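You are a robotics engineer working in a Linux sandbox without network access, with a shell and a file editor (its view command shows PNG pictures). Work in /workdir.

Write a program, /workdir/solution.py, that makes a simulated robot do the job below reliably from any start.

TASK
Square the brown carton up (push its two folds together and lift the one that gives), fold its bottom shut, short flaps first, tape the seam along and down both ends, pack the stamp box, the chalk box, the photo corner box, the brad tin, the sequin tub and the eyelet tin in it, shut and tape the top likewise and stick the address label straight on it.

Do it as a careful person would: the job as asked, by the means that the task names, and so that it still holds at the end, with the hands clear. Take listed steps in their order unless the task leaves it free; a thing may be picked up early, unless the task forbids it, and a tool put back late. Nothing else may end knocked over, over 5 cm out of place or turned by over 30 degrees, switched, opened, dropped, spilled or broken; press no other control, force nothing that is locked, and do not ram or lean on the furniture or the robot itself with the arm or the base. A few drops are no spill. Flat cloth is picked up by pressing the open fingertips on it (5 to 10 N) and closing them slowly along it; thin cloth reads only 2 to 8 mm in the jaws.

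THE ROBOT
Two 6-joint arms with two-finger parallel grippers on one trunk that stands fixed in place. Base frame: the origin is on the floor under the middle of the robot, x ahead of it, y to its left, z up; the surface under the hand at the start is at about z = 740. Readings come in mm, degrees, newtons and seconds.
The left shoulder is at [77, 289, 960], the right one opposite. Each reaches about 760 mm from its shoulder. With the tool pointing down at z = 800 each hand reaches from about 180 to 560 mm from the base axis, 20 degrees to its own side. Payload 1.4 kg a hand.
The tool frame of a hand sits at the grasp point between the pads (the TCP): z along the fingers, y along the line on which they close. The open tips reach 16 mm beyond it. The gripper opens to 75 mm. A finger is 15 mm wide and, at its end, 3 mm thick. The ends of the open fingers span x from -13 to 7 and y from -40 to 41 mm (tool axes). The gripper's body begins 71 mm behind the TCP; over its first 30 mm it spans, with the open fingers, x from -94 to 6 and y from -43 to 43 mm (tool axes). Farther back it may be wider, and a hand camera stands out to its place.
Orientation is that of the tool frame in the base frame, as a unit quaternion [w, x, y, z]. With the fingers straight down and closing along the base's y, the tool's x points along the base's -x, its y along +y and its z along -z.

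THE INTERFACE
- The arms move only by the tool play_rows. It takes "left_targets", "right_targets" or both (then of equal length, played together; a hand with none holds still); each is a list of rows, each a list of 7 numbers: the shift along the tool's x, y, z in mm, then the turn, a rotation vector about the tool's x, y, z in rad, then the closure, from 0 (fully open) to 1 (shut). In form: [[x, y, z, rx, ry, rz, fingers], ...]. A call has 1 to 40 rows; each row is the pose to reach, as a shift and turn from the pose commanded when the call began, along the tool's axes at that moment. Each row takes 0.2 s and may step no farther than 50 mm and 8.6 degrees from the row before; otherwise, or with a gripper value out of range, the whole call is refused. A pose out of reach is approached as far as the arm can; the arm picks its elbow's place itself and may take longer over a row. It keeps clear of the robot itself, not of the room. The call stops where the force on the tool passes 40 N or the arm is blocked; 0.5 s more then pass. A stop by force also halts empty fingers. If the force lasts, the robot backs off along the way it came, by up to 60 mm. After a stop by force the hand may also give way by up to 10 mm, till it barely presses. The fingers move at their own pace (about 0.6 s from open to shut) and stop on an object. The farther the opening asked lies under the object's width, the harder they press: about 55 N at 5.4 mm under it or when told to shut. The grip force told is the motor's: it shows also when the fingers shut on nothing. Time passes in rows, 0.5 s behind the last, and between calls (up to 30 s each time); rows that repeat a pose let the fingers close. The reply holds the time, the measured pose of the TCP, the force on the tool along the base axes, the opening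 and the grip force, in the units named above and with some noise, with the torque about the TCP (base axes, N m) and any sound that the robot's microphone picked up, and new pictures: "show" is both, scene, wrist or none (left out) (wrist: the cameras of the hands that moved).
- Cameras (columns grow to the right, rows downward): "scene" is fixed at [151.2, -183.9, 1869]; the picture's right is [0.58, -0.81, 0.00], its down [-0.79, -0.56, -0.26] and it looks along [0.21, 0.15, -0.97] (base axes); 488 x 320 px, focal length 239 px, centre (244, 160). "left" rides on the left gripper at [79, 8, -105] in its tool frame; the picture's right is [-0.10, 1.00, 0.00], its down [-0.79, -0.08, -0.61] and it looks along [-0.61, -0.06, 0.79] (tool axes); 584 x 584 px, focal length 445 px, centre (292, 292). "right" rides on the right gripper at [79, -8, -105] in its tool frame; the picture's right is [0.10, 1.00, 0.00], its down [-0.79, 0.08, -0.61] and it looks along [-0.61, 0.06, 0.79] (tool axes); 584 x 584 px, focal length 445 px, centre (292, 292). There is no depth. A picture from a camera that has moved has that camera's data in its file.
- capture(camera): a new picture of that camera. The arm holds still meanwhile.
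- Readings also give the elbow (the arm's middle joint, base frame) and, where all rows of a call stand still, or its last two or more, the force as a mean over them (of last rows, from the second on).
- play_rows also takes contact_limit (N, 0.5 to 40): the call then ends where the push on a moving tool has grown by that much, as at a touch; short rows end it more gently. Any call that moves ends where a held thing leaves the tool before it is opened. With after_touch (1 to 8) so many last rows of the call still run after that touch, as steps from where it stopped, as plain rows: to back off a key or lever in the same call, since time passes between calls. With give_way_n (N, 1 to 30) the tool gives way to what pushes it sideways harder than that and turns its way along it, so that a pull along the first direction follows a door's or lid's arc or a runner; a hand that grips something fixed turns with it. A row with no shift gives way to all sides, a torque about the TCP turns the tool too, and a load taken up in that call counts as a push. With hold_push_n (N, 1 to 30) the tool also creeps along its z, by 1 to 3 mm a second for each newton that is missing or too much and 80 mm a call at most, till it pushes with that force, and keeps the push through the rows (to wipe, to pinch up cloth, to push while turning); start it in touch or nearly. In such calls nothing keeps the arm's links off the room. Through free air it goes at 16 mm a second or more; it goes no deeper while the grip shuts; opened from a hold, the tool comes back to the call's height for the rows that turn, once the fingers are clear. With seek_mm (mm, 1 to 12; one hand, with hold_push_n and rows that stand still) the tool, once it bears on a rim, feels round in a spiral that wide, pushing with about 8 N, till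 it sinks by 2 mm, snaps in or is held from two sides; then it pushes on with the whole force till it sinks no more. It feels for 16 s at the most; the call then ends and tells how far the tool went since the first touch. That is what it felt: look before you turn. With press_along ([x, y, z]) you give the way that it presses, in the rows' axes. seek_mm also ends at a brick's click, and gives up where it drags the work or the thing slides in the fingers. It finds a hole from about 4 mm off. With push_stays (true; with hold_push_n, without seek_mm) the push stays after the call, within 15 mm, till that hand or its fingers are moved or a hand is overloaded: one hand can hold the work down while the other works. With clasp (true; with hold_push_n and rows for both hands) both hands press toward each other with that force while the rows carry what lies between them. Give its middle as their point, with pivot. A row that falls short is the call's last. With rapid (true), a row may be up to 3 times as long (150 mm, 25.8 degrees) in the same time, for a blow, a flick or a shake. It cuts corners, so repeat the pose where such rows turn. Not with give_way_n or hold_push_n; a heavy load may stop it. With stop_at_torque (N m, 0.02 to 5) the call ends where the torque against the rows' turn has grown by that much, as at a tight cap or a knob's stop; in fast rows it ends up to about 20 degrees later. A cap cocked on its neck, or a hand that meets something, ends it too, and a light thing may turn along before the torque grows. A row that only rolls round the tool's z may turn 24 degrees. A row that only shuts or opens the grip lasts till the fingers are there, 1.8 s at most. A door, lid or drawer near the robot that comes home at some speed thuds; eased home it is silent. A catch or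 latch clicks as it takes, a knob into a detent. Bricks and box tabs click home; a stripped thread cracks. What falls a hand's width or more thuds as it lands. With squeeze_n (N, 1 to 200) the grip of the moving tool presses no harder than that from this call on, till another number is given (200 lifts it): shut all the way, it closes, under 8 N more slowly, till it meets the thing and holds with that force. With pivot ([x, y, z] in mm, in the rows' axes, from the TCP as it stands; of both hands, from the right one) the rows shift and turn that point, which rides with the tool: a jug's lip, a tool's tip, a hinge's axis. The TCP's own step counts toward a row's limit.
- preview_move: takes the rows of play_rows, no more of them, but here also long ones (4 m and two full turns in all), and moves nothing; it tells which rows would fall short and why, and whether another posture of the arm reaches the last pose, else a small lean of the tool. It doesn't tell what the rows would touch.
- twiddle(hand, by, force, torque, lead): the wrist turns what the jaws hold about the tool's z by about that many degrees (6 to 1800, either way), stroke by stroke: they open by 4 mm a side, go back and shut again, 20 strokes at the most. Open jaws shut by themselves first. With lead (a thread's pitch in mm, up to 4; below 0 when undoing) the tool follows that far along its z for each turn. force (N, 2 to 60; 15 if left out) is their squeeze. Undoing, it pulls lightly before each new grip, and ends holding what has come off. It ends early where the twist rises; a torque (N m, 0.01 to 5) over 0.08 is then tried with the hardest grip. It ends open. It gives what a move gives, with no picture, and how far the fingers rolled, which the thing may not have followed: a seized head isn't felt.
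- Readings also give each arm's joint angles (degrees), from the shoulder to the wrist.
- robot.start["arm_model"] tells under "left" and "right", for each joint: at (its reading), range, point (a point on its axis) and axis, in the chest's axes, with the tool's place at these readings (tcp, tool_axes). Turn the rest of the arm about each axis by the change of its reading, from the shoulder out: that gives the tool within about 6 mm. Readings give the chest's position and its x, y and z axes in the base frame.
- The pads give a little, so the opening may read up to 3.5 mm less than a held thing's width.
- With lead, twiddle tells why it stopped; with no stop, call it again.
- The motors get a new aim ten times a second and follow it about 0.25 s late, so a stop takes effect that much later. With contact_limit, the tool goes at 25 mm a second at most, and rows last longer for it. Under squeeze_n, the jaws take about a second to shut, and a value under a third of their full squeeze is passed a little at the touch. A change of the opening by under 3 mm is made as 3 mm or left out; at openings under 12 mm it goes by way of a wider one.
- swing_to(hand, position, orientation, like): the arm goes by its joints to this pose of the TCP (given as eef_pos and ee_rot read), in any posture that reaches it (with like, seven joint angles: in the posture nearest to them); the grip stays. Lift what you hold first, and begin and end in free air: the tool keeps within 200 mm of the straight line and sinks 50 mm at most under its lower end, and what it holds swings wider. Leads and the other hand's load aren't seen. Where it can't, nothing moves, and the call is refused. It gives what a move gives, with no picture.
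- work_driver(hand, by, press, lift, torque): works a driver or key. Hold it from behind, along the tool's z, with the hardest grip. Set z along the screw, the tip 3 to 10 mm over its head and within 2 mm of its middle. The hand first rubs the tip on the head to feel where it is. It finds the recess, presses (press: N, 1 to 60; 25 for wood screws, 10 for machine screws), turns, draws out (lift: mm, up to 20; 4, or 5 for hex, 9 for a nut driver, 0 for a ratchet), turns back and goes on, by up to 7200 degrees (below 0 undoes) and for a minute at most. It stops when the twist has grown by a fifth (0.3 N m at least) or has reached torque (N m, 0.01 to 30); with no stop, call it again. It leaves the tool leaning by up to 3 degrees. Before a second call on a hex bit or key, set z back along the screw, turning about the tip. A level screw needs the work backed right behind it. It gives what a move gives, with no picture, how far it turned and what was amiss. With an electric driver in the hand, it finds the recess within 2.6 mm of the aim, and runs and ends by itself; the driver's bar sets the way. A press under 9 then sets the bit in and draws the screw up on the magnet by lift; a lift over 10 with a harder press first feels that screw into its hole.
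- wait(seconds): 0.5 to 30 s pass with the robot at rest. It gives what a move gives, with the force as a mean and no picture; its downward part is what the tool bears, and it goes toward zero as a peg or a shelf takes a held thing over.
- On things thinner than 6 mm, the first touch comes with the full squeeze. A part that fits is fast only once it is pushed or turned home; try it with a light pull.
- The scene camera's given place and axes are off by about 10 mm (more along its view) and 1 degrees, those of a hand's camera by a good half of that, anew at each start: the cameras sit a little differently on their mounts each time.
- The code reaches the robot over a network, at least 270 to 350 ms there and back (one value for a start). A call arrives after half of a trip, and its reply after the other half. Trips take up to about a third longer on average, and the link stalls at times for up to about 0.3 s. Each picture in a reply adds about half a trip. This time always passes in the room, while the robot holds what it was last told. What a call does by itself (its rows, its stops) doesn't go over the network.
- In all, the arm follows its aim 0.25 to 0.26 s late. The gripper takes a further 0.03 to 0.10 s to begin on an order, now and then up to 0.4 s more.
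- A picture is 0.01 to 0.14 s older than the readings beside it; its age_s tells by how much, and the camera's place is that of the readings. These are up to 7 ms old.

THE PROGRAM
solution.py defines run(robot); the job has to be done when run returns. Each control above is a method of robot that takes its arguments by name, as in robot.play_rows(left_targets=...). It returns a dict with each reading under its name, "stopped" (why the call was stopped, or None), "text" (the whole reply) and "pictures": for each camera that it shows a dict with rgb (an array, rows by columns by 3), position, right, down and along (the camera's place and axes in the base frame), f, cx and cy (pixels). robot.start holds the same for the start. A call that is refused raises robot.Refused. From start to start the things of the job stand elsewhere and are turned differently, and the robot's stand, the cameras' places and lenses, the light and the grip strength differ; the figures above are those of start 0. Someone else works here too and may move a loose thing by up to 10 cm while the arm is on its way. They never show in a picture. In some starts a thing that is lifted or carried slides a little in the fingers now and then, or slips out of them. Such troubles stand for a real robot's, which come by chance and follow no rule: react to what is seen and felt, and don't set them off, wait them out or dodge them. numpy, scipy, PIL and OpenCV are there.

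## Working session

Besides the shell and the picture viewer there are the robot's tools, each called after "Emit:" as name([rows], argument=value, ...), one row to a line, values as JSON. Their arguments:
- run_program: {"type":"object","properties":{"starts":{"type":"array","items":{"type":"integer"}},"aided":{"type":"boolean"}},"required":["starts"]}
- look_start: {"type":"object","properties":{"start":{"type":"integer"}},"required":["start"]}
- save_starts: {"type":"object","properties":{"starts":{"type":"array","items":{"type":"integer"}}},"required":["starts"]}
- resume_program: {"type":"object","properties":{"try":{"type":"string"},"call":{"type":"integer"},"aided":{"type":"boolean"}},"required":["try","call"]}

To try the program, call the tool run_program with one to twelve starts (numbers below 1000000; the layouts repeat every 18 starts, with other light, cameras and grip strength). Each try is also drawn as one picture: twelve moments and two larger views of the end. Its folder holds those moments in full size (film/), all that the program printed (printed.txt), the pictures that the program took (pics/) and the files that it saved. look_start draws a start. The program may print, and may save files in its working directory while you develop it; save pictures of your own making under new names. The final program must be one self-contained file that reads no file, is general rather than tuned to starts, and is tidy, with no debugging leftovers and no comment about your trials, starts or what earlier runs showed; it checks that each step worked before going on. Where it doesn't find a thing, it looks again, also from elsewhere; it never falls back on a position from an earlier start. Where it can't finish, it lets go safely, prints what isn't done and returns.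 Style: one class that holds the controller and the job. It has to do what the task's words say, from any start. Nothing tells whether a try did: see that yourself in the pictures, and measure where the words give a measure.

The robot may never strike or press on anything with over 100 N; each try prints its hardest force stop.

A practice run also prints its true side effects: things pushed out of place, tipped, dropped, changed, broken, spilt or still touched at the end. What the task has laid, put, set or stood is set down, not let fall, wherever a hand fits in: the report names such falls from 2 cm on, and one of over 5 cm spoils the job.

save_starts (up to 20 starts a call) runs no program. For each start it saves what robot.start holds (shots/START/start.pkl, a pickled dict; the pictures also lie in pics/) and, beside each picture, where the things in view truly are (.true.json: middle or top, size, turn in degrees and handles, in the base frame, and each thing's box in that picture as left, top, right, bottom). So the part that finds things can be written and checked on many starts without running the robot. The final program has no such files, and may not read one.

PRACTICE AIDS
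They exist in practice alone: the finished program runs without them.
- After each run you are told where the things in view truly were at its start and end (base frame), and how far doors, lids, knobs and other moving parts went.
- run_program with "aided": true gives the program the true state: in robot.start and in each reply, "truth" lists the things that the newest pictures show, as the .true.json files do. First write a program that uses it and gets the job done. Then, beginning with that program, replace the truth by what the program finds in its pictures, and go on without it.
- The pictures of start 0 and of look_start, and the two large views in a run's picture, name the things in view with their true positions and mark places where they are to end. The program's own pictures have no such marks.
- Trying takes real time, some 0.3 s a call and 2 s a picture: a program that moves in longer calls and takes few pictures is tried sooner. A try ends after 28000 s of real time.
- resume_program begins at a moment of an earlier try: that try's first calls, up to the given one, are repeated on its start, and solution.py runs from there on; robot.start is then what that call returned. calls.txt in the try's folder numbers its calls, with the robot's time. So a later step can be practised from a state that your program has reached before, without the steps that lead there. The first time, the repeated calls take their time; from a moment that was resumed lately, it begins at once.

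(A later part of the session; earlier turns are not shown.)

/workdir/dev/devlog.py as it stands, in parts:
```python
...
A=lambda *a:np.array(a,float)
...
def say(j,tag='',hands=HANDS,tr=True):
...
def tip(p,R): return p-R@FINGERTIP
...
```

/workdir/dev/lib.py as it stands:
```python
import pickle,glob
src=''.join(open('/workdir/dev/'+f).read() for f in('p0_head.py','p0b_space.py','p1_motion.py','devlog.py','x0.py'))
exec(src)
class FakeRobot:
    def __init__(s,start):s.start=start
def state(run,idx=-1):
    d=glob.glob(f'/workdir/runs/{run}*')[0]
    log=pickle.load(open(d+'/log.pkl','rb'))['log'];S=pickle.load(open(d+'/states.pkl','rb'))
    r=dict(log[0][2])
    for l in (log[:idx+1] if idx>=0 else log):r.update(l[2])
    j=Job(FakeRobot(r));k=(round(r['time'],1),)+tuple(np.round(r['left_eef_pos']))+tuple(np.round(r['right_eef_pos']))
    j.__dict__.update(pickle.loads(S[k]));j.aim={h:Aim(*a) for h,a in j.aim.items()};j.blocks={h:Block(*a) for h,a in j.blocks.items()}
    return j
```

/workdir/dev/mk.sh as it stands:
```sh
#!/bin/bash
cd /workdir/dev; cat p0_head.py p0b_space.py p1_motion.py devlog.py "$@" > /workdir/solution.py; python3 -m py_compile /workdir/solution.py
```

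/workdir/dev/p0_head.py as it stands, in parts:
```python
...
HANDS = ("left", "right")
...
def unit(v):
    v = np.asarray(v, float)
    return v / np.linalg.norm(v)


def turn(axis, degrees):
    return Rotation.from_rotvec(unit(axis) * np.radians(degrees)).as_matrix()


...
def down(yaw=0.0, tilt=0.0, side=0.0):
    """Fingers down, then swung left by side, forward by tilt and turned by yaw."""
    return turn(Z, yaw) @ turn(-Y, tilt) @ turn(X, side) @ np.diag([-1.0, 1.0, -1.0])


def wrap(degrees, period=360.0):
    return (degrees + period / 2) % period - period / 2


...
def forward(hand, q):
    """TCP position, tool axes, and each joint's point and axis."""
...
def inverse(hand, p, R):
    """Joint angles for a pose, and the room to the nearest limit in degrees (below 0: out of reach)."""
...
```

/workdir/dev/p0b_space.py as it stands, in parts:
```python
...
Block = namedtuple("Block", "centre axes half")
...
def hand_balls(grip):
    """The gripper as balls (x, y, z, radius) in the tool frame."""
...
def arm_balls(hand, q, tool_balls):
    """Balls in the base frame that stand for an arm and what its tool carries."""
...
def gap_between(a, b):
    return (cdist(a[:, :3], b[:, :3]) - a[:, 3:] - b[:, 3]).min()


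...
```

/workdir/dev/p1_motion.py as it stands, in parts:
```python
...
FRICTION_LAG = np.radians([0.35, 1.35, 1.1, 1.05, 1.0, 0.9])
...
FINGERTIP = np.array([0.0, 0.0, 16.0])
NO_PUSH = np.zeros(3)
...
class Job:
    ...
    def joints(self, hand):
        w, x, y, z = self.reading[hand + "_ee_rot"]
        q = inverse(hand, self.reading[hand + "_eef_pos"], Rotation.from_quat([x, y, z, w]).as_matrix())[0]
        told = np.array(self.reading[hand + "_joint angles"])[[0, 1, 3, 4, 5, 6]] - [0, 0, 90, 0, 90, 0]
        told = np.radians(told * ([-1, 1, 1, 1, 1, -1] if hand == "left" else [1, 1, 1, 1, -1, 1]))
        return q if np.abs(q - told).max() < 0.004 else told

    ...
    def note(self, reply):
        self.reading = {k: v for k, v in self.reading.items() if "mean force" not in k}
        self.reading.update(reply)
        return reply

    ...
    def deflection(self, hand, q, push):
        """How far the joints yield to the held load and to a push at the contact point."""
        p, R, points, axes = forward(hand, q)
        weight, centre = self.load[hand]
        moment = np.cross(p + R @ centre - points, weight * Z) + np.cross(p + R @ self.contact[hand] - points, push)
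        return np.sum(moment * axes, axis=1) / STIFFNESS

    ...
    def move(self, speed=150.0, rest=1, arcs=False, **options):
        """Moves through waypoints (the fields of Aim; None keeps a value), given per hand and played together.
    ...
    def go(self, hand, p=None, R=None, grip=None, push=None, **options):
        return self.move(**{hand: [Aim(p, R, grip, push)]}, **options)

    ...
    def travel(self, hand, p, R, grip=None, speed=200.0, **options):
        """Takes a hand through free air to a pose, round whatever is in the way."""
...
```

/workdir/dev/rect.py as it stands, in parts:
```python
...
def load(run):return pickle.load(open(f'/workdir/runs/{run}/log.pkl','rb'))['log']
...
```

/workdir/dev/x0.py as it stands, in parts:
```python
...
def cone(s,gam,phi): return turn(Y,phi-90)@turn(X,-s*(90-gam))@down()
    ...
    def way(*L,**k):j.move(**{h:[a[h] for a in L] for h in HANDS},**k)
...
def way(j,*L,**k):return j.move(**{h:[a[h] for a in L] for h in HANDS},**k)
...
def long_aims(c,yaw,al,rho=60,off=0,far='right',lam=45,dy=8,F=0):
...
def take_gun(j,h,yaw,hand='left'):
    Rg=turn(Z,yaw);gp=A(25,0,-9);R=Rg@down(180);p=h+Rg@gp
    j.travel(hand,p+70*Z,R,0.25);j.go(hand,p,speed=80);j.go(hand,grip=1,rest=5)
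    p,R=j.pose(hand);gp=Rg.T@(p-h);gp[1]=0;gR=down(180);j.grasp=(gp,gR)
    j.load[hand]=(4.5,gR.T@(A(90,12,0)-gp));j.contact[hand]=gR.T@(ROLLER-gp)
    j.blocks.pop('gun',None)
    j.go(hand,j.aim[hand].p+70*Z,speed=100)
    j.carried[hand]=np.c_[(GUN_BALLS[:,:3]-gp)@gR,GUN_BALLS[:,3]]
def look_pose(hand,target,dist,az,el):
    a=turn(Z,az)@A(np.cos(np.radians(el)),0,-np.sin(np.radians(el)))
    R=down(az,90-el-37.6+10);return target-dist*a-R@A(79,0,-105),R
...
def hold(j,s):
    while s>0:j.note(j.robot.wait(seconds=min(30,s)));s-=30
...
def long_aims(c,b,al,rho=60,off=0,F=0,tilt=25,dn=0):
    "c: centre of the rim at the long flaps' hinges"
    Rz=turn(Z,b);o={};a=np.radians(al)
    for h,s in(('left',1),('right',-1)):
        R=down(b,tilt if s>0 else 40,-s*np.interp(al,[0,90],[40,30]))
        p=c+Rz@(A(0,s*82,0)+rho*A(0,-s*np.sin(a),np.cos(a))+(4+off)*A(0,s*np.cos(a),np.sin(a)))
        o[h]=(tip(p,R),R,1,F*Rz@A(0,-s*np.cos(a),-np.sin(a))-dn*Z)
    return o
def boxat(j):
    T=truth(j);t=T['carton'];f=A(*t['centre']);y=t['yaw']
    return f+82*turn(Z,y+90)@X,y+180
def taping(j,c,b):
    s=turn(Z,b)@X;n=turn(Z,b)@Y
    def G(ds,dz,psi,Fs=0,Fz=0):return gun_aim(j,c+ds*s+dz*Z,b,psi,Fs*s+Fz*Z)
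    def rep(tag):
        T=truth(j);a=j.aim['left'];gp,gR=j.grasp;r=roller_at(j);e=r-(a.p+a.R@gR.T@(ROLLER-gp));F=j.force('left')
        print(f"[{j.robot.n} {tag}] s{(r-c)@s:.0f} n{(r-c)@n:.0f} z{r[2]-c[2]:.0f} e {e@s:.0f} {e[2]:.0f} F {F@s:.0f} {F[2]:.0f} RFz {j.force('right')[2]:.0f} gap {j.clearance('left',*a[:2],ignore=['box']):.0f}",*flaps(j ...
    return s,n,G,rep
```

```bash
cd /workdir; cat truth_tab.py; python3 truth_tab.py | cut -c1-230; python3 - <<'E'
import json,glob
for k in range(18):
    S={}
    for f in glob.glob(f'shots/{k}/pics/*.true.json'):
        d=json.load(open(f));L=d if isinstance(d,list) else d.get('things',d)
        for t in L:
            if any(w in t['name'] for w in('leaflet','feeder','gun','mat')):S[t['name']]=(t['centre'],t['yaw'])
    print(k,S)
E
```

```text
import json,pickle,numpy as np
for s in range(18):
    T={}
    for c in ['scene','left','right']:
        for t in json.load(open(f'shots/{s}/pics/000_{c}.true.json'))['things']:
            T.setdefault(t['name'],t)
    d=pickle.load(open(f'shots/{s}/start.pkl','rb'))
    print('== start',s, 'L',d['left_eef_pos'],'R',d['right_eef_pos'],'chest',d['chest position'], 'shoulder',d['arm_model']['left']['point'][0])
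    out=[]
    for n,t in T.items():
        if 'brown carton' in n and 'inside' not in n and n not in ('brown carton back wall','brown carton left wall'): continue
        p=t.get('centre',t.get('top'))
        out.append(f"{n.replace('brown carton','bc')}:{[int(x) for x in p]} y{t.get('yaw',t.get('axis'))}"+(f" sz{t['size']}" if (s<2 or 'inside' in n) and 'size' in t else ''))
    print('  ','; '.join(out))
== start 0 L [315.3, 107.9, 982.9] R [305.4, -134.4, 954.1] chest [-0.1, -0.0, 960.0] shoulder [60.0, 300.0, -40.9]
   stamp box:[253, -226, 755] y-111.0 sz[78.0, 46.0, 30.0]; bc inside:[291, 99, 825] y-78.0 sz[208.0, 148.0]; chalk box:[398, -221, 751] y-35.0 sz[72.0, 50.0, 22.0]; photo corner box:[530, -193, 758] y-120.0 sz[62.0, 40.0, 34.0]; 
== start 1 L [273.4, 25.6, 956.1] R [338.8, -302.3, 953.3] chest [0.1, -0.0, 960.0] shoulder [60.0, 300.0, -40.9]
   stamp box:[219, -313, 755] y95.0 sz[78.0, 46.0, 30.0]; bc inside:[280, 70, 825] y-90.0 sz[208.0, 148.0]; chalk box:[358, -280, 751] y-110.0 sz[72.0, 50.0, 22.0]; photo corner box:[498, -302, 757] y98.0 sz[62.0, 40.0, 34.0]; bra
== start 2 L [274.9, 27.0, 955.8] R [306.9, -247.9, 1023.0] chest [-0.0, 0.1, 960.0] shoulder [60.0, 300.0, -40.9]
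   bc inside:[269, 35, 825] y-100.0 sz[208.0, 148.0]; chalk box:[492, -150, 752] y15.0; photo corner box:[266, -284, 757] y-134.0; brad tin:[214, -496, 752] y18.0; sequin tub:[471, -332, 759] y52.0; eyelet tin:[498, 423, 755] y-52
== start 3 L [272.0, 37.6, 983.3] R [344.4, -257.8, 954.0] chest [0.0, 0.1, 960.0] shoulder [60.0, 300.0, -40.9]
   stamp box:[389, -346, 755] y-177.0; bc inside:[250, 106, 825] y-80.0 sz[208.0, 148.0]; chalk box:[588, -211, 751] y-75.0; photo corner box:[292, -281, 757] y-161.0; brad tin:[242, -440, 752] y110.0; sequin tub:[332, -457, 759] 
== start 4 L [310.5, 126.4, 996.0] R [312.3, -115.5, 954.9] chest [0.2, -0.0, 960.0] shoulder [60.0, 300.0, -40.9]
   stamp box:[368, -372, 755] y-114.0; bc inside:[386, 121, 825] y-91.0 sz[208.0, 148.0]; chalk box:[536, -197, 751] y-91.0; photo corner box:[649, 14, 758] y-108.0; brad tin:[497, -379, 752] y-57.0; sequin tub:[464, -174, 759] y6
== start 5 L [289.2, 413.5, 951.5] R [222.3, -502.5, 951.1] chest [0.0, -0.1, 959.9] shoulder [60.0, 300.0, -40.9]
   stamp box:[375, -326, 755] y76.0; bc inside:[342, 30, 825] y-101.0 sz[208.0, 148.0]; chalk box:[336, -433, 751] y-77.0; photo corner box:[589, 1, 758] y-76.0; brad tin:[458, -380, 752] y-150.0; sequin tub:[598, -255, 760] y132.
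== start 6 L [258.5, 92.6, 994.9] R [321.5, -233.0, 980.6] chest [-0.1, 0.1, 960.0] shoulder [60.0, 300.0, -40.9]
   stamp box:[370, -229, 755] y179.0; bc inside:[366, 109, 825] y-80.0 sz[208.0, 148.0]; chalk box:[332, -416, 751] y-32.0; photo corner box:[531, -206, 758] y-72.0; brad tin:[527, -468, 752] y127.0; sequin tub:[438, -360, 759] y2
== start 7 L [306.4, 129.0, 1001.8] R [312.9, -112.7, 955.1] chest [-0.1, 0.1, 960.0] shoulder [60.0, 300.0, -40.9]
   stamp box:[370, -193, 755] y-103.0; bc inside:[424, 126, 825] y-74.0 sz[208.0, 148.0]; chalk box:[536, -210, 751] y43.0; photo corner box:[683, -207, 757] y166.0; brad tin:[350, -332, 752] y-103.0; sequin tub:[492, -299, 759] y
== start 8 L [309.4, 117.5, 954.4] R [322.4, -232.4, 1003.8] chest [-0.1, -0.1, 959.8] shoulder [60.0, 300.0, -40.9]
   stamp box:[333, -220, 755] y-19.0; bc inside:[457, 100, 825] y-106.0 sz[208.0, 148.0]; chalk box:[406, -310, 751] y7.0; photo corner box:[498, -488, 757] y-173.0; brad tin:[406, -416, 752] y-1.0; sequin tub:[533, -311, 759] y54
== start 9 L [268.7, 37.7, 955.3] R [320.3, -234.9, 993.4] chest [-0.2, 0.1, 960.1] shoulder [60.0, 300.0, -40.9]
   stamp box:[277, -289, 755] y-93.0; bc inside:[310, 31, 825] y-52.0 sz[208.0, 148.0]; chalk box:[353, -326, 751] y-87.0; photo corner box:[440, -252, 758] y46.0; brad tin:[441, -333, 752] y94.0; sequin tub:[425, -429, 759] y6.0;
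== start 10 L [312.5, 124.8, 953.7] R [299.2, -144.1, 1004.1] chest [0.2, 0.1, 960.1] shoulder [60.0, 300.0, -40.9]
   stamp box:[292, -210, 756] y-115.0; bc inside:[380, 120, 825] y-90.0 sz[208.0, 148.0]; chalk box:[455, -221, 752] y52.0; photo corner box:[447, -447, 757] y-46.0; brad tin:[598, -246, 752] y-57.0; sequin tub:[318, -399, 759] y-
== start 11 L [275.8, 17.7, 981.6] R [285.9, -274.6, 1023.0] chest [-0.1, 0.1, 959.8] shoulder [60.0, 300.0, -40.9]
   stamp box:[255, -267, 756] y-34.0; bc inside:[401, 47, 825] y-90.0 sz[208.0, 148.0]; chalk box:[400, -475, 751] y-94.0; photo corner box:[284, -368, 757] y-89.0; brad tin:[267, -501, 752] y26.0; sequin tub:[385, -295, 759] y-32
== start 12 L [314.0, 114.3, 954.4] R [307.6, -122.0, 977.1] chest [0.0, -0.0, 960.1] shoulder [60.0, 300.0, -40.9]
   stamp box:[353, -275, 755] y127.0; bc inside:[491, 105, 825] y-117.0 sz[208.0, 148.0]; chalk box:[351, -366, 751] y-7.0; photo corner box:[447, -244, 757] y-142.0; brad tin:[480, -356, 752] y-13.0; sequin tub:[553, -240, 759] y
== start 13 L [352.3, 180.3, 954.3] R [250.6, -102.4, 1012.1] chest [0.2, 0.2, 960.1] shoulder [60.0, 300.0, -40.9]
   stamp box:[331, -165, 756] y-69.0; bc inside:[380, 170, 825] y-90.0 sz[208.0, 148.0]; chalk box:[490, -179, 751] y-44.0; photo corner box:[358, -383, 757] y-137.0; brad tin:[370, -288, 752] y91.0; sequin tub:[595, -206, 759] y7
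== start 14 L [307.3, 139.6, 954.1] R [290.1, -164.4, 1022.7] chest [0.0, 0.1, 960.0] shoulder [60.0, 300.0, -40.9]
   stamp box:[444, -289, 755] y-103.0; bc inside:[446, 130, 825] y-101.0 sz[208.0, 148.0]; chalk box:[474, -189, 752] y-35.0; photo corner box:[580, -195, 758] y-158.0; sequin tub:[525, -338, 759] y179.0; eyelet tin:[693, 461, 755
== start 15 L [274.1, 30.1, 956.1] R [295.1, -264.1, 953.1] chest [0.0, 0.2, 960.1] shoulder [60.0, 300.0, -40.9]
   stamp box:[415, -396, 755] y-94.0; bc inside:[429, 29, 825] y-79.0 sz[208.0, 148.0]; chalk box:[637, -282, 751] y91.0; photo corner box:[495, -282, 757] y-118.0; brad tin:[481, -530, 752] y-146.0; sequin tub:[560, -465, 759] y-
== start 16 L [267.9, 61.9, 954.7] R [230.9, -489.5, 951.9] chest [0.1, 0.0, 960.0] shoulder [60.0, 300.0, -40.9]
   stamp box:[303, -273, 755] y-13.0; bc inside:[398, 67, 825] y-98.0 sz[208.0, 148.0]; chalk box:[409, -263, 752] y91.0; photo corner box:[631, -279, 757] y-57.0; brad tin:[383, -420, 752] y-87.0; sequin tub:[600, -182, 760] y-16
== start 17 L [265.7, 52.2, 956.3] R [313.0, -245.0, 1008.9] chest [-0.1, -0.0, 960.0] shoulder [60.0, 300.0, -40.9]
   stamp box:[215, -266, 755] y18.0; bc inside:[280, 70, 825] y-90.0 sz[208.0, 148.0]; chalk box:[278, -507, 751] y-77.0; photo corner box:[487, 21, 758] y83.0; brad tin:[326, -375, 752] y-107.0; sequin tub:[413, -235, 760] y-68.0
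0 {}
1 {'label feeder': ([471.0, -408.0, 777.0], -90.0)}
2 {}
3 {}
4 {}
5 {'red tape gun': ([421.0, 232.0, 769.0], 1.0)}
6 {}
7 {}
8 {}
9 {}
10 {}
11 {}
12 {}
13 {}
14 {}
15 {}
16 {}
17 {}
```

```bash
cd /workdir/dev; cat > t1.py <<'E'
exec(open('lib.py').read())
j=state('057',3)
def cmdq(h,a):
    q,room=inverse(h,*a[:2]);return q,q+j.deflection(h,q,a[3]),room
for c,b in((A(415,66,926),34),(A(415,66,850),34),(A(430,110,926),25),(A(430,110,850),25)):
 s,n,G,rep=taping(j,c,b)
 for d,t,ds in((35,45,50),(40,50,78),(40,35,78),(45,55,78)):
  R=down(b+d,t);q,qc,room=cmdq('right',(tip(c+ds*s,R),R,0,-11*Z));RB=[arm_balls('right',x,hand_balls(.3)) for x in(q,qc)]
  o=[]
  for a in(G(-140,-60,-66),G(-126,-60,-66,4),G(-126,-20,-70,4),G(-124,14,-70),G(-100,14,-75),G(-100,12,-75,0,-9),G(-100,12,-90,0,-9),G(-60,12,-90,0,-9)):
    q,qc,r=cmdq('left',a);o.append('%.0f/%.0f'%(gap_between(arm_balls('left',q,np.vstack([hand_balls(1),j.carried['left']])),RB[0]),gap_between(arm_balls('left',qc,hand_balls(1)),RB[1])))
  print(c,b,d,t,ds,round(room),*o)
E
python3 t1.py
```

```text
[415.  66. 926.] 34 35 45 50 35 63/73 69/63 36/24 25/15 19/16 20/43 6/17 1/10
[415.  66. 926.] 34 40 50 78 29 54/57 58/66 44/31 34/25 31/26 31/48 19/27 15/20
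[415.  66. 926.] 34 40 35 78 0 24/13 22/15 18/8 17/25 10/31 11/26 1/12 -3/8
[415.  66. 926.] 34 45 55 78 34 61/65 65/68 51/38 42/34 39/36 40/53 30/36 30/34
[415.  66. 850.] 34 35 45 50 48 85/99 91/85 63/44 42/31 22/8 23/57 10/23 1/11
[415.  66. 850.] 34 40 50 78 40 74/88 80/92 64/51 50/39 33/20 33/66 24/38 15/25
[415.  66. 850.] 34 40 35 78 12 41/48 45/69 27/39 24/15 20/9 21/64 9/41 2/27
[415.  66. 850.] 34 45 55 78 44 78/91 84/91 69/55 56/45 41/29 42/69 32/45 28/37
[430. 110. 926.] 25 35 45 50 22 99/82 92/66 67/49 51/56 42/51 43/61 24/30 12/19
[430. 110. 926.] 25 40 50 78 18 105/88 101/76 82/65 75/72 60/69 60/73 43/47 34/37
[430. 110. 926.] 25 40 35 78 -14 73/64 74/57 65/62 57/83 45/77 45/55 29/36 16/24
[430. 110. 926.] 25 45 55 78 24 114/95 109/83 91/75 82/81 69/80 69/81 56/60 45/53
[430. 110. 850.] 25 35 45 50 33 99/101 92/80 67/51 51/54 42/39 43/74 25/34 12/21
[430. 110. 850.] 25 40 50 78 28 116/110 108/89 89/65 80/66 65/56 65/85 43/53 34/40
[430. 110. 850.] 25 40 35 78 -2 80/62 78/63 70/51 64/62 49/56 50/67 32/39 20/25
[430. 110. 850.] 25 45 55 78 34 121/112 112/93 98/73 92/75 73/67 74/90 55/64 45/55
```

```bash
cd /workdir; cat > dev/e20.py <<'E'
def experiment(j):
    c,b=A(412.5,62.5,926),32
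    s,n,G,rep=taping(j,c,b)
    R=down(b+44,53);H=lambda dz,F,g=0:(tip(c+72*s+dz*Z,R),R,g,-F*Z)
    j.travel('right',*H(70,0)[:3])
    j.move(right=[H(40,2),H(20,7),H(10,9),H(4,11,0.3)],speed=60,rest=4,show='scene');rep('holder')
    c,b=boxat(j);c[2]=926;b=wrap(b);print(c,b);s,n,G,rep=taping(j,c,b)
    j.move(left=[G(-143,-60,-66),G(-130,-60,-66),G(-126,-60,-66,4)],speed=40,rest=4,show='scene');rep('wall')
    j.move(left=[G(-126,-15,-68,3),G(-126,0,-70,1),G(-124,15,-72)],speed=30,rest=2,show='scene');rep('up')
    j.move(left=[G(-100,16,-76)],speed=30,rest=2,show='scene');rep('over')
    j.move(left=[G(-100,12,-80,0,-9),G(-80,12,-85,0,-9)],speed=30,rest=2,show='scene');rep('top')
    j.move(right=[H(4,5,.3),H(10,0,.3),H(40,0,.3)],speed=60,rest=2,show='scene');rep('holder off')
    j.travel('right',*look_pose('right',c+10*s,300,80,30),0,show='both')
    for s1,psi in((-20,-105),(40,-125),(100,-145)):
        j.move(left=[G(s1,12,psi,0,-9)],speed=40,rest=2,show='scene');rep('top')
    j.note(j.robot.capture(camera='right'))
E
dev/mk.sh x0.py e20.py
```

```text
(no output)
```

Emit:
resume_program(try="056_start10", call=94, aided=true)

```text
start 10: the program ran to its end; ended at 378 s after 12 calls; force stops 0; side effects: swap gun is still touched; picture: runs/063_start10/film.png
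truly, at the start (base frame, mm): brown carton middle [425.0, 120.0, 743.0], turned -90.0 degrees; stamp box middle [292.0, -210.0, 756.0], turned -115.0 degrees; brown carton inside top [380.0, 120.0, 825.0], turned -90.0 degrees; chalk box middle [455.0, -221.0, 752.0], turned 52.0 degrees; photo corner box middle [447.0, -447.0, 757.0], turned -46.0 degrees; brad tin middle [598.0, -246.0, 752.0], turned -57.0 degrees; sequin tub middle [318.0, -399.0, 759.0], turned -71.0 degrees; eyelet tin middle [584.0, 459.0, 755.0], turned -74.0 degrees; address label middle [545.0, -358.0, 815.0], turned -90.0 degrees; brown carton left bottom flap middle [338.0, 150.0, 750.0], turned to 0.0 degrees (shut 90.0, open 0.0); brown carton front bottom flap middle [334.0, 120.0, 743.0], turned to 0.0 degrees (shut 90.0, open 0.0); brown carton left wall middle [425.0, 150.0, 750.0], turned to 2.0 degrees (shut 90.0, open 0.0); brown carton back bottom flap middle [334.0, -40.0, 753.0], turned to 0.0 degrees (shut 90.0, open 0.0); brown carton back wall middle [425.0, -40.0, 753.0], turned to 178.0 degrees (shut 90.0, open 0.0); brown carton left top flap middle [512.0, 150.0, 750.0], turned to 0.0 degrees (shut 90.0, open 0.0); brown carton front top flap middle [516.0, 120.0, 743.0], turned to 0.0 degrees (shut 90.0, open 0.0)
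truly, at the end (base frame, mm): brown carton middle [565.0, 233.0, 873.0], turned -150.0 degrees; stamp box middle [292.0, -210.0, 756.0], turned -115.0 degrees; chalk box middle [455.0, -221.0, 752.0], turned 52.0 degrees; photo corner box middle [447.0, -447.0, 757.0], turned -46.0 degrees; brad tin middle [598.0, -246.0, 752.0], turned -57.0 degrees; eyelet tin middle [592.0, 478.0, 755.0], turned -83.0 degrees; address label middle [545.0, -358.0, 815.0], turned -90.0 degrees; red tape gun middle [565.0, 149.0, 1041.0], turned -152.0 degrees; brown carton back bottom flap middle [626.0, 116.0, 949.0], turned to 50.9 degrees (shut 90.0, open 0.0); brown carton front bottom flap middle [582.0, 205.0, 948.0], turned to 53.6 degrees (shut 90.0, open 0.0); brown carton right bottom flap middle [543.0, 123.0, 921.0], turned to 88.9 degrees (shut 90.0, open 0.0); brown carton back wall middle [642.0, 89.0, 872.0], turned to 92.4 degrees (shut 90.0, open 0.0); brown carton right wall middle [507.0, 104.0, 874.0], turned to 87.6 degrees (shut 90.0, open 0.0); brown carton left top flap middle [698.0, 217.0, 784.0], turned to 1.5 degrees (shut 90.0, open 0.0); brown carton back top flap middle [640.0, 89.0, 781.0], turned to 1.0 degrees (shut 90.0, open 0.0); brown carton front top flap middle [564.0, 233.0, 782.0], turned to 0.2 degrees (shut 90.0, open 0.0)
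truly, parts that move: brown carton left bottom flap turns from 90 (shut) to 0 (open) degrees: 0 at the start, 0 to 89.1 on the way, 88.9 at the end; brown carton front bottom flap turns from 90 (shut) to 0 (open) degrees: 0 at the start, 0 to 90.3 on the way, 53.6 at the end; brown carton left wall turns from 90 (shut) to 0 (open) degrees: 2 at the start, 2 to 89.9 on the way, 89.6 at the end; brown carton back bottom flap turns from 90 (shut) to 0 (open) degrees: 0 at the start, 0 to 90.3 on the way, 50.9 at the end; brown carton back wall turns from 90 (shut) to 0 (open) degrees: 178 at the start, 90.1 to 178 on the way, 92.4 at the end; brown carton left top flap turns from 90 (shut) to 0 (open) degrees: 0 at the start, 0 to 1.5 on the way, 1.5 at the end; brown carton front top flap turns from 90 (shut) to 0 (open) degrees: 0 at the start, -0.6 to 0.2 on the way, 0.2 at the end; brown carton right bottom flap turns from 90 (shut) to 0 (open) degrees: 87.4 at the start, 87.4 to 90.1 on the way, 88.9 at the end
state 0.0 /workdir/runs/059_start10/states.pkl
[2 holder] s-165 n-1 z-61 e -1 -1 F -1 -1 RFz 14 gap 40 90.1 90.3 90.3 [370.0, 130.0, 873.0] -148.0 90 []
[413.5  60.5 926. ] 32.0
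[3 wall] s-125 n0 z-56 e 1 4 F -8 -4 RFz 14 gap 28 90.1 90.3 90.2 [370.0, 130.0, 873.0] -148.0 90 []
  TEXT 4 left hand out of reach, approached as far as the arm can: row 10 (row 10: the arm would meet the other arm; short by 5.0 mm and 1.0 degrees)
[4 up] s-124 n-0 z-13 e -1 0 F -5 -11 RFz 14 gap 39 90.1 90.3 90.2 [370.0, 131.0, 873.0] -148.0 90 []
  TEXT 5 left hand out of reach, approached as far as the arm can: row 1 (row 1: the arm would meet the other arm; short by 23.0 mm and 5.0 degrees)
[5 over] s-124 n-1 z-13 e -1 0 F -5 -11 RFz 14 gap 40 90.1 90.3 90.2 [370.0, 131.0, 873.0] -148.0 90 []
  TEXT 6 left hand out of reach, approached as far as the arm can: row 1 (row 1: the arm would meet the other arm; short by 19.0 mm and 5.0 degrees)
[6 top] s-124 n-0 z-13 e -1 -0 F -5 -10 RFz 14 gap 39 90.1 90.3 90.2 [370.0, 131.0, 873.0] -148.0 90 []
[7 holder off] s-121 n1 z-13 e 2 -1 F -3 -10 RFz -4 gap 39 88.6 62.6 58.6 [373.0, 134.0, 873.0] -147.0 90 []
[9 top] s-52 n36 z-12 e -32 -24 F -7 -9 RFz 2 gap 24 88.7 87.6 53.0 52.8 [431.0, 165.0, 873.0] -152.0 90 []
[10 top] s17 n12 z2 e -23 -10 F -11 -6 RFz 2 gap 83 88.9 88.9 53.0 52.7 [492.0, 192.0, 879.0] -151.0 91 []
[11 top] s99 n-2 z-7 e -1 -19 F -15 -4 RFz 2 gap 100 88.9 88.9 53.6 50.9 [564.0, 233.0, 873.0] -150.0 90 []
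```

```bash
cd /workdir/dev; cat > t1.py <<'E'
exec(open('lib.py').read())
for run,idx in(('063',3),('063',4),('063',6),('062',3),('062',4)):
    j=state(run,idx)
    for nm,Q in(('cmd',j.command),('meas',{h:j.joints(h) for h in HANDS}),('cmdL measR',{'left':j.command['left'],'right':j.joints('right')})):
        B={h:arm_balls(h,Q[h],hand_balls(j.aim[h].grip if h=='right' else .7)) for h in HANDS}
        D=cdist(B['left'][:,:3],B['right'][:,:3])-B['left'][:,3:]-B['right'][:,3];i=np.unravel_index(D.argmin(),D.shape)
        print(run,idx,nm,round(D.min()),*i,B['left'][i[0]].round(),B['right'][i[1]].round(), 'cam-any',D[33:35].min().round(),D[:,33:35].min().round())
import pickle
log=pickle.load(open(glob.glob('/workdir/runs/063*')[0]+'/log.pkl','rb'))['log']
print(log[4][2]['text'])
E
python3 t1.py
```

```text
063 3 cmd 64 7 41 [ 246.  -61. 1085.    6.] [ 329. -100. 1135.   35.] cam-any 172.0 225.0
063 3 meas 110 8 41 [ 220.  -66. 1059.   10.] [ 314. -110. 1174.   35.] cam-any 196.0 212.0
063 3 cmdL measR 82 7 41 [ 246.  -61. 1085.    6.] [ 314. -110. 1174.   35.] cam-any 177.0 212.0
063 4 cmd 54 7 40 [ 247.  -65. 1105.    6.] [ 302. -121. 1158.   35.] cam-any 174.0 229.0
063 4 meas 73 7 41 [ 235.  -72. 1101.    6.] [ 314. -110. 1174.   35.] cam-any 193.0 232.0
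063 4 cmdL measR 66 7 41 [ 247.  -65. 1105.    6.] [ 314. -110. 1174.   35.] cam-any 177.0 222.0
063 6 cmd 52 7 40 [ 246.  -66. 1108.    6.] [ 302. -121. 1158.   35.] cam-any 172.0 230.0
063 6 meas 73 7 41 [ 235.  -72. 1101.    6.] [ 314. -110. 1174.   35.] cam-any 193.0 233.0
063 6 cmdL measR 64 7 41 [ 246.  -66. 1108.    6.] [ 314. -110. 1174.   35.] cam-any 178.0 223.0
062 3 cmd 22 7 41 [ 256.  -60. 1134.    6.] [ 310.  -90. 1148.   35.] cam-any 142.0 198.0
062 3 meas 79 8 41 [ 226.  -68. 1091.   10.] [ 292. -104. 1190.   35.] cam-any 165.0 175.0
062 3 cmdL measR 38 7 42 [ 256.  -60. 1134.    6.] [ 321.  -79. 1175.   35.] cam-any 149.0 186.0
062 4 cmd 35 7 40 [ 221.  -92. 1131.    6.] [ 283. -113. 1170.   35.] cam-any 154.0 207.0
062 4 meas 79 8 41 [ 211.  -77. 1099.   10.] [ 292. -104. 1190.   35.] cam-any 184.0 192.0
062 4 cmdL measR 51 7 40 [ 221.  -92. 1131.    6.] [ 263. -128. 1205.   35.] cam-any 174.0 201.0
time: 351.7
left_eef_pos: [220.1, -69.6, 1095.3]
left_ee_rot: [0.681, 0.45, 0.536, -0.215]
left_wrist_force: [-3.7, -3.5, -10.8]
left_moment: [-0.44, 0.34, 0.14]
left_width: 21.8
left_grasp_force: 55.3
left_joint angles: [76.7, -19.9, 0.0, 141.6, -32.9, 109.1, -22.9]
left_elbow: [44.1, 368.1, 1208.1]
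left hand out of reach, approached as far as the arm can: row 10 (row 10: the arm would meet the other arm; short by 5.0 mm and 1.0 degrees)
right_eef_pos: [468.4, 92.3, 937.1]
right_ee_rot: [0.348, -0.556, 0.701, 0.281]
right_wrist_force: [-1.5, -0.6, 14.2]
right_moment: [0.07, 0.16, 0.02]
right_width: 52.3
right_grasp_force: 0.1
right_joint angles: [36.8, 37.5, 0.0, 76.5, 20.7, 58.6, -26.8]
right_elbow: [205.0, -192.1, 1169.2]
left joints allow a turn about the tool's z of: [40.0, 0.0]
chest position: [-0.0, -0.0, 960.1]
chest axes: [[1.0, 0.0, 0.0002], [0.0, 1.0, 0.0001], [-0.0002, -0.0001, 1.0]]
```

```bash
cd /workdir; cat > dev/e23.py <<'E'
import re
def experiment(j):
    out=[];rg=np.random.default_rng(1)
    p0,R0=forward('left',j.command['left'])[:2]
    for i in range(70):
        d=unit(rg.normal(size=3)+A(.5,-.5,.5));w=rg.normal(size=3)*(0.25 if i%2 else 0)
        rows=[np.r_[R0.T@d*5*k,R0.T@w*k/40,1].tolist() for k in range(1,41)]
        r=j.robot.r.preview_move(left_targets=rows)
        out.append((d,w,r['text']))
        if i<4:print(r['text'][:300])
    j.extra=(dict(j.command),{h:j.joints(h) for h in HANDS},out)
E
dev/mk.sh x0.py e23.py
```

```text
(no output)
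```

Emit:
resume_program(try="063_start10", call=97, aided=true)

```text
start 10: the program ran to its end; ended at 377 s after 70 calls; force stops 0; side effects: swap carton back bottom is still touched; swap carton front bottom is still touched; swap gun is still touched; picture: runs/064_start10/film.png
truly, at the start (base frame, mm): brown carton middle [425.0, 120.0, 743.0], turned -90.0 degrees; stamp box middle [292.0, -210.0, 756.0], turned -115.0 degrees; brown carton inside top [380.0, 120.0, 825.0], turned -90.0 degrees; chalk box middle [455.0, -221.0, 752.0], turned 52.0 degrees; photo corner box middle [447.0, -447.0, 757.0], turned -46.0 degrees; brad tin middle [598.0, -246.0, 752.0], turned -57.0 degrees; sequin tub middle [318.0, -399.0, 759.0], turned -71.0 degrees; eyelet tin middle [584.0, 459.0, 755.0], turned -74.0 degrees; address label middle [545.0, -358.0, 815.0], turned -90.0 degrees; brown carton left bottom flap middle [338.0, 150.0, 750.0], turned to 0.0 degrees (shut 90.0, open 0.0); brown carton front bottom flap middle [334.0, 120.0, 743.0], turned to 0.0 degrees (shut 90.0, open 0.0); brown carton left wall middle [425.0, 150.0, 750.0], turned to 2.0 degrees (shut 90.0, open 0.0); brown carton back bottom flap middle [334.0, -40.0, 753.0], turned to 0.0 degrees (shut 90.0, open 0.0); brown carton back wall middle [425.0, -40.0, 753.0], turned to 178.0 degrees (shut 90.0, open 0.0); brown carton left top flap middle [512.0, 150.0, 750.0], turned to 0.0 degrees (shut 90.0, open 0.0); brown carton front top flap middle [516.0, 120.0, 743.0], turned to 0.0 degrees (shut 90.0, open 0.0)
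truly, at the end (base frame, mm): brown carton middle [370.0, 131.0, 873.0], turned -148.0 degrees; stamp box middle [292.0, -210.0, 756.0], turned -115.0 degrees; brown carton inside top [414.0, 62.0, 918.0], turned -148.0 degrees; sequin tub middle [318.0, -399.0, 759.0], turned -71.0 degrees; eyelet tin middle [592.0, 478.0, 755.0], turned -83.0 degrees; brown carton back bottom flap middle [436.0, 26.0, 923.0], turned to 90.2 degrees (shut 90.0, open 0.0); brown carton front bottom flap middle [392.0, 96.0, 923.0], turned to 90.3 degrees (shut 90.0, open 0.0); brown carton left wall middle [509.0, 121.0, 873.0], turned to 89.8 degrees (shut 90.0, open 0.0); red tape gun middle [215.0, -57.0, 966.0], turned 31.0 degrees; brown carton back wall middle [457.0, -8.0, 873.0], turned to 90.2 degrees (shut 90.0, open 0.0); brown carton left top flap middle [508.0, 120.0, 785.0], turned to 1.0 degrees (shut 90.0, open 0.0); brown carton front top flap middle [370.0, 131.0, 782.0], turned to -0.5 degrees (shut 90.0, open 0.0); brown carton right top flap middle [319.0, 2.0, 786.0], turned to 0.0 degrees (shut 90.0, open 0.0); carton leaflet middle [744.0, 40.0, 873.0], turned -90.0 degrees
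truly, parts that move: brown carton left bottom flap turns from 90 (shut) to 0 (open) degrees: 0 at the start, 0 to 0 on the way, 0 at the end; brown carton front bottom flap turns from 90 (shut) to 0 (open) degrees: 0 at the start, 0 to 90.3 on the way, 90.3 at the end; brown carton left wall turns from 90 (shut) to 0 (open) degrees: 2 at the start, 2 to 89.9 on the way, 89.8 at the end; brown carton back bottom flap turns from 90 (shut) to 0 (open) degrees: 0 at the start, 0 to 90.3 on the way, 90.2 at the end; brown carton back wall turns from 90 (shut) to 0 (open) degrees: 178 at the start, 90.1 to 178 on the way, 90.2 at the end; brown carton left top flap turns from 90 (shut) to 0 (open) degrees: 0 at the start, 0 to 1 on the way, 1 at the end; brown carton front top flap turns from 90 (shut) to 0 (open) degrees: 0 at the start, -0.6 to 0 on the way, -0.5 at the end; brown carton right bottom flap turns from 90 (shut) to 0 (open) degrees: 87.4 at the start, 87.4 to 90.1 on the way, 90.1 at the end
state 1.0 /workdir/runs/063_start10/states.pkl
every row is in reach
every row is in reach
left hand would fall short: row 19, 20, 21, 22, 23, 24, 25, 26, 27, 28, 29, 30, 31, 32, 33, 34, 35, 36, 37, 38, 39, 40 (row 19: the arm would meet the other arm; short by 3.0 mm and 0.0 degrees; no clear posture reaches the last pose from here)
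left hand would fall short: row 15, 16, 17, 18, 19, 20, 21, 22, 23, 24, 25, 26, 27, 28, 29, 30, 31, 32, 33, 34, 35, 36, 37, 38, 39, 40 (row 15: the arm would meet the other arm; short by 8.0 mm and 1.0 degrees; another posture of the arm reaches the last pose)
```

```bash
cd /workdir/dev; cat > t1.py <<'E'
exec(open('lib.py').read())
import re
j=state('063',3)
cmd,meas,out=pickle.load(open(glob.glob('/workdir/runs/064*')[0]+'/log.pkl','rb'))['extra']
p0,R0=forward('left',cmd['left'])[:2]
RB=[arm_balls('right',q['right'],hand_balls(.3)) for q in(cmd,meas)]
for d,w,t in out:
    m=re.search(r'\(row (\d+): ([^;]*);',t)
    ks=[int(m[1])-.5] if m else range(1,41)
    o=[]
    for k in ks:
        q=inverse('left',p0+d*5*k,Rotation.from_rotvec(w*k/40).as_matrix()@R0)[0]
        r=[]
        for B in RB:
          for L in(arm_balls('left',q,hand_balls(.7)),arm_balls('left',q,j.carried['left'])[:-14]):
            D=cdist(L[:,:3],B[:,:3])-L[:,3:]-B[:,3];i=np.unravel_index(D.argmin(),D.shape);r.append((round(D.min()),int(i[0]),int(i[1])))
        o.append(r)
    if m and 'other' in m[2]:print('FAIL',m[1],*o[0])
    elif not m and min(o)[0][0]<60:print('ok  ',*min(o))
E
python3 t1.py | sort | cut -c1-100
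```

```text
FAIL 12 (13, 7, 40) (14, 0, 39) (30, 7, 41) (17, 0, 39)
FAIL 12 (13, 7, 40) (15, 20, 27) (27, 7, 41) (19, 0, 39)
FAIL 12 (16, 7, 40) (20, 20, 28) (31, 7, 41) (23, 20, 33)
FAIL 12 (17, 7, 40) (23, 1, 39) (31, 7, 41) (24, 0, 39)
FAIL 13 (13, 8, 40) (-5, 0, 39) (28, 10, 41) (2, 0, 40)
FAIL 13 (16, 8, 41) (-12, 21, 17) (38, 10, 41) (10, 0, 40)
FAIL 13 (28, 8, 40) (4, 0, 48) (47, 8, 41) (16, 0, 48)
FAIL 13 (28, 8, 40) (5, 0, 48) (47, 8, 41) (17, 0, 48)
FAIL 13 (30, 0, 48) (20, 1, 48) (46, 7, 40) (23, 0, 48)
FAIL 13 (5, 7, 41) (11, 1, 40) (21, 7, 41) (14, 0, 40)
FAIL 13 (7, 7, 40) (7, 0, 39) (23, 7, 41) (12, 0, 40)
FAIL 14 (-1, 7, 41) (0, 20, 30) (18, 7, 42) (4, 20, 33)
FAIL 14 (1, 7, 41) (-7, 20, 26) (20, 7, 42) (5, 0, 40)
FAIL 14 (2, 7, 40) (7, 0, 39) (19, 7, 41) (3, 20, 33)
FAIL 14 (26, 8, 40) (1, 0, 48) (46, 8, 41) (17, 0, 48)
FAIL 14 (32, 1, 48) (4, 0, 48) (48, 3, 48) (10, 0, 48)
FAIL 14 (36, 7, 40) (37, 0, 38) (43, 7, 40) (36, 0, 39)
FAIL 14 (5, 7, 41) (-9, 20, 30) (25, 8, 42) (3, 20, 33)
FAIL 15 (24, 0, 48) (16, 1, 48) (41, 1, 48) (18, 0, 48)
FAIL 15 (29, 3, 48) (-5, 0, 48) (45, 3, 48) (4, 0, 48)
FAIL 15 (7, 8, 41) (-6, 20, 31) (29, 10, 41) (1, 20, 33)
FAIL 16 (25, 0, 48) (22, 1, 48) (40, 0, 48) (25, 0, 48)
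FAIL 16 (9, 8, 41) (-5, 21, 31) (29, 10, 41) (5, 0, 40)
FAIL 17 (37, 6, 47) (1, 0, 48) (48, 22, 47) (21, 0, 48)
FAIL 18 (16, 1, 47) (-8, 0, 48) (30, 3, 47) (-5, 0, 48)
FAIL 18 (20, 0, 47) (22, 1, 48) (31, 0, 47) (23, 1, 48)
FAIL 19 (0, 8, 42) (-18, 26, 30) (30, 10, 42) (-7, 26, 33)
FAIL 19 (15, 1, 47) (-7, 0, 48) (28, 3, 47) (-3, 0, 48)
FAIL 19 (16, 0, 47) (4, 1, 47) (32, 1, 47) (8, 0, 47)
FAIL 19 (25, 7, 48) (32, 2, 48) (34, 0, 47) (31, 1, 48)
FAIL 20 (5, 7, 43) (-28, 20, 15) (34, 7, 43) (15, 26, 33)
FAIL 22 (1, 7, 42) (-29, 22, 26) (4, 7, 43) (-11, 26, 31)
FAIL 23 (14, 6, 47) (-17, 0, 47) (27, 22, 47) (0, 0, 47)
FAIL 25 (-1, 13, 42) (-14, 0, 41) (10, 25, 42) (14, 0, 42)
FAIL 26 (10, 22, 46) (-20, 0, 47) (17, 22, 46) (0, 0, 47)
FAIL 26 (17, 7, 44) (-27, 5, 17) (34, 7, 37) (1, 17, 17)
FAIL 31 (5, 13, 42) (-38, 4, 34) (27, 25, 43) (-10, 17, 33)
FAIL 35 (2, 25, 42) (-26, 5, 34) (29, 25, 43) (1, 17, 33)
ok   (-1, 34, 30) (38, 9, 34) (-15, 34, 33) (51, 17, 34)
ok   (-17, 33, 11) (-22, 12, 34) (36, 11, 33) (25, 3, 33)
ok   (13, 25, 40) (-2, 5, 34) (34, 25, 41) (10, 28, 34)
ok   (17, 0, 41) (-23, 20, 26) (19, 7, 43) (-7, 21, 17)
ok   (19, 25, 41) (-5, 28, 34) (42, 25, 41) (47, 17, 33)
ok   (20, 0, 41) (-13, 20, 27) (17, 0, 42) (-20, 21, 17)
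ok   (31, 9, 17) (30, 3, 17) (61, 7, 33) (70, 2, 33)
ok   (34, 25, 43) (-29, 15, 34) (47, 11, 33) (39, 15, 33)
ok   (36, 7, 33) (35, 3, 33) (75, 8, 33) (78, 3, 33)
ok   (36, 7, 40) (-1, 20, 37) (35, 7, 41) (20, 22, 17)
ok   (39, 25, 41) (-1, 17, 33) (66, 25, 42) (61, 17, 33)
ok   (40, 33, 17) (-30, 14, 33) (59, 9, 33) (40, 15, 33)
ok   (47, 25, 41) (-8, 17, 33) (72, 25, 42) (58, 17, 33)
ok   (48, 7, 40) (44, 20, 17) (54, 7, 41) (51, 20, 17)
ok   (56, 7, 40) (42, 20, 17) (65, 7, 41) (60, 20, 17)
```

```bash
cd /workdir/dev; cat > t1.py <<'E'
exec(open('lib.py').read())
j=state('057',3)
def cmdq(h,a):
    q,room=inverse(h,*a[:2]);d=j.deflection(h,q,a[3]);return q,q+d+np.sign(d)*FRICTION_LAG,room
for c,b in((A(430,110,926),25),(A(425,90,926),28),(A(440,90,926),28)):
  for h,s in(('left',1),('right',-1)):
    Rz=turn(Z,b-90);o=[]
    for phi in range(10,110,10):
        R=Rz@cone(s,54,phi);o.append((phi,round(min(inverse(h,tip(A(c[0],c[1],877)+Rz@A(0,s*(115+out),0),R),R)[1] for out in(0,22)))))
    print(c,b,h,o)
  s,n,G,rep=taping(j,c,b)
  for d,t,ds in((40,50,78),(45,55,78)):
    R=down(b+d,t);q,qc,room=cmdq('right',(tip(c+ds*s,R),R,0,-11*Z-2*s));RB=[arm_balls('right',x,hand_balls(.3)) for x in(q,qc)]
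    o=[]
    for a in(G(-140,-60,-66),G(-126,-60,-66,7),G(-126,-20,-66,7),G(-126,-20,-80,7),G(-124,14,-70),G(-100,14,-75),G(-100,12,-75,0,-9),G(-100,12,-90,0,-9),G(-60,12,-90,0,-9)):
        q,qc,r=cmdq('left',a);o.append('%.0f/%.0f'%(gap_between(arm_balls('left',q,np.vstack([hand_balls(1),j.carried['left']])),RB[0]),gap_between(arm_balls('left',qc,hand_balls(1)),RB[1])))
    print('  ',d,t,ds,round(room),*o)
E
python3 t1.py
```

```text
[430. 110. 926.] 25 left [(10, -52), (20, -37), (30, -30), (40, -33), (50, -39), (60, -46), (70, -53), (80, -62), (90, -70), (100, -79)]
[430. 110. 926.] 25 right [(10, -43), (20, -27), (30, -15), (40, -8), (50, -3), (60, -1), (70, 1), (80, 1), (90, 0), (100, -1)]
   40 50 78 18 105/78 101/63 89/69 68/87 75/82 60/84 60/74 43/44 34/32
   45 55 78 24 114/86 109/73 98/80 78/98 82/90 69/93 69/80 56/55 45/47
[425.  90. 926.] 28 left [(10, -45), (20, -30), (30, -23), (40, -24), (50, -30), (60, -38), (70, -47), (80, -57), (90, -66), (100, -76)]
[425.  90. 926.] 28 right [(10, -38), (20, -19), (30, -7), (40, 0), (50, 4), (60, 6), (70, 7), (80, 7), (90, 6), (100, 5)]
   40 50 78 23 85/66 88/52 76/50 56/66 63/62 50/69 50/67 35/37 28/26
   45 55 78 29 95/73 97/60 83/61 65/78 71/70 58/79 59/73 48/48 43/40
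[440.  90. 926.] 28 left [(10, -45), (20, -29), (30, -26), (40, -31), (50, -38), (60, -46), (70, -55), (80, -64), (90, -74), (100, -83)]
[440.  90. 926.] 28 right [(10, -33), (20, -13), (30, -2), (40, 4), (50, 7), (60, 9), (70, 9), (80, 9), (90, 8), (100, 6)]
   40 50 78 17 78/57 81/47 68/49 52/71 58/63 45/72 46/63 33/34 27/25
   45 55 78 23 87/66 91/56 77/59 62/83 67/70 54/81 55/70 46/45 42/40
```

```bash
cd /workdir; cat >> dev/x0.py <<'E'
def pinch_aim(c,b,grip,back=0,tilt=50,side=-1):
    R=down(b,tilt);return (c+turn(Z,b)@A(-90,side*82,50)-back*R[:,2],R,grip,NO_PUSH)
def drag(j,c0,b0,c1,b1,hand='right',side=-1):
    j.travel(hand,*pinch_aim(c0,b0,.2,60,side=side)[:3])
    j.move(**{hand:[pinch_aim(c0,b0,.2,side=side)]},speed=80);j.go(hand,grip=1,rest=4,show='scene');say(j,'pinched',(hand,))
    j.move(**{hand:[pinch_aim(c0+(c1-c0)*t,b0+(b1-b0)*t,1,side=side) for t in np.linspace(0,1,9)[1:]]},speed=70,rest=2,show='scene');say(j,'dragged',(hand,))
    j.go(hand,grip=.4,rest=3);j.move(**{hand:[pinch_aim(c1,b1,.4,60,side=side)]},speed=100,show='scene');say(j,'free',(hand,))
def fold_long(j,c,b):
    S=lambda a,**k:long_aims(c,b,a,rho=68,**k)
    for h in HANDS:j.contact[h]=FINGERTIP
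    for h,a in S(0,off=25).items():j.travel(h,*a[:3])
    way(j,S(0,off=0),S(5,F=4,dn=1),speed=30)
    way(j,*[S(a,F=F,dn=2.5) for a,F in((12,7),(20,7),(30,6.3),(45,5),(60,4.5),(75,4.5),(90,4.5))],speed=40,rest=2,show='scene');say(j,'long')
    hold(j,10)
    way(j,S(70,F=3),S(45),S(30),speed=60,show='scene');say(j,'rest')
    n=turn(Z,b)@Y
    j.move(**{h:[(j.aim[h].p+k*30*n+70*Z,)] for h,k in(('left',1),('right',-1))},speed=100)
E
cat > dev/e24.py <<'E'
def experiment(j):
    j.note(j.robot.capture(camera='scene'));c,b=boxat(j);c[2]=924;b=wrap(b);print(c,b,j.blocks['box']);say(j)
    j.blocks['box']=Block(A(c[0],c[1],873),turn(Z,b),A(114,86,132))
    j.travel('left',A(300,330,1000),down(0,20),0)
    drag(j,c,b,A(430,110,924),25)
    c,b=boxat(j);c[2]=924;b=wrap(b);print(c,b)
    j.blocks['box']=Block(A(c[0],c[1],873),turn(Z,b),A(114,86,132))
    fold_long(j,c,b)
    j.blocks['box']=Block(A(c[0],c[1],858),turn(Z,b),A(114,86,117))
    j.blocks['gun']=Block(A(313,552,770),np.eye(3),A(65,155,30))
    j.travel('right',A(400,-220,1000),down(60,50),0)
    take_gun(j,A(332,459,769),91)
E
dev/mk.sh x0.py e24.py
```

```text
(no output)
```

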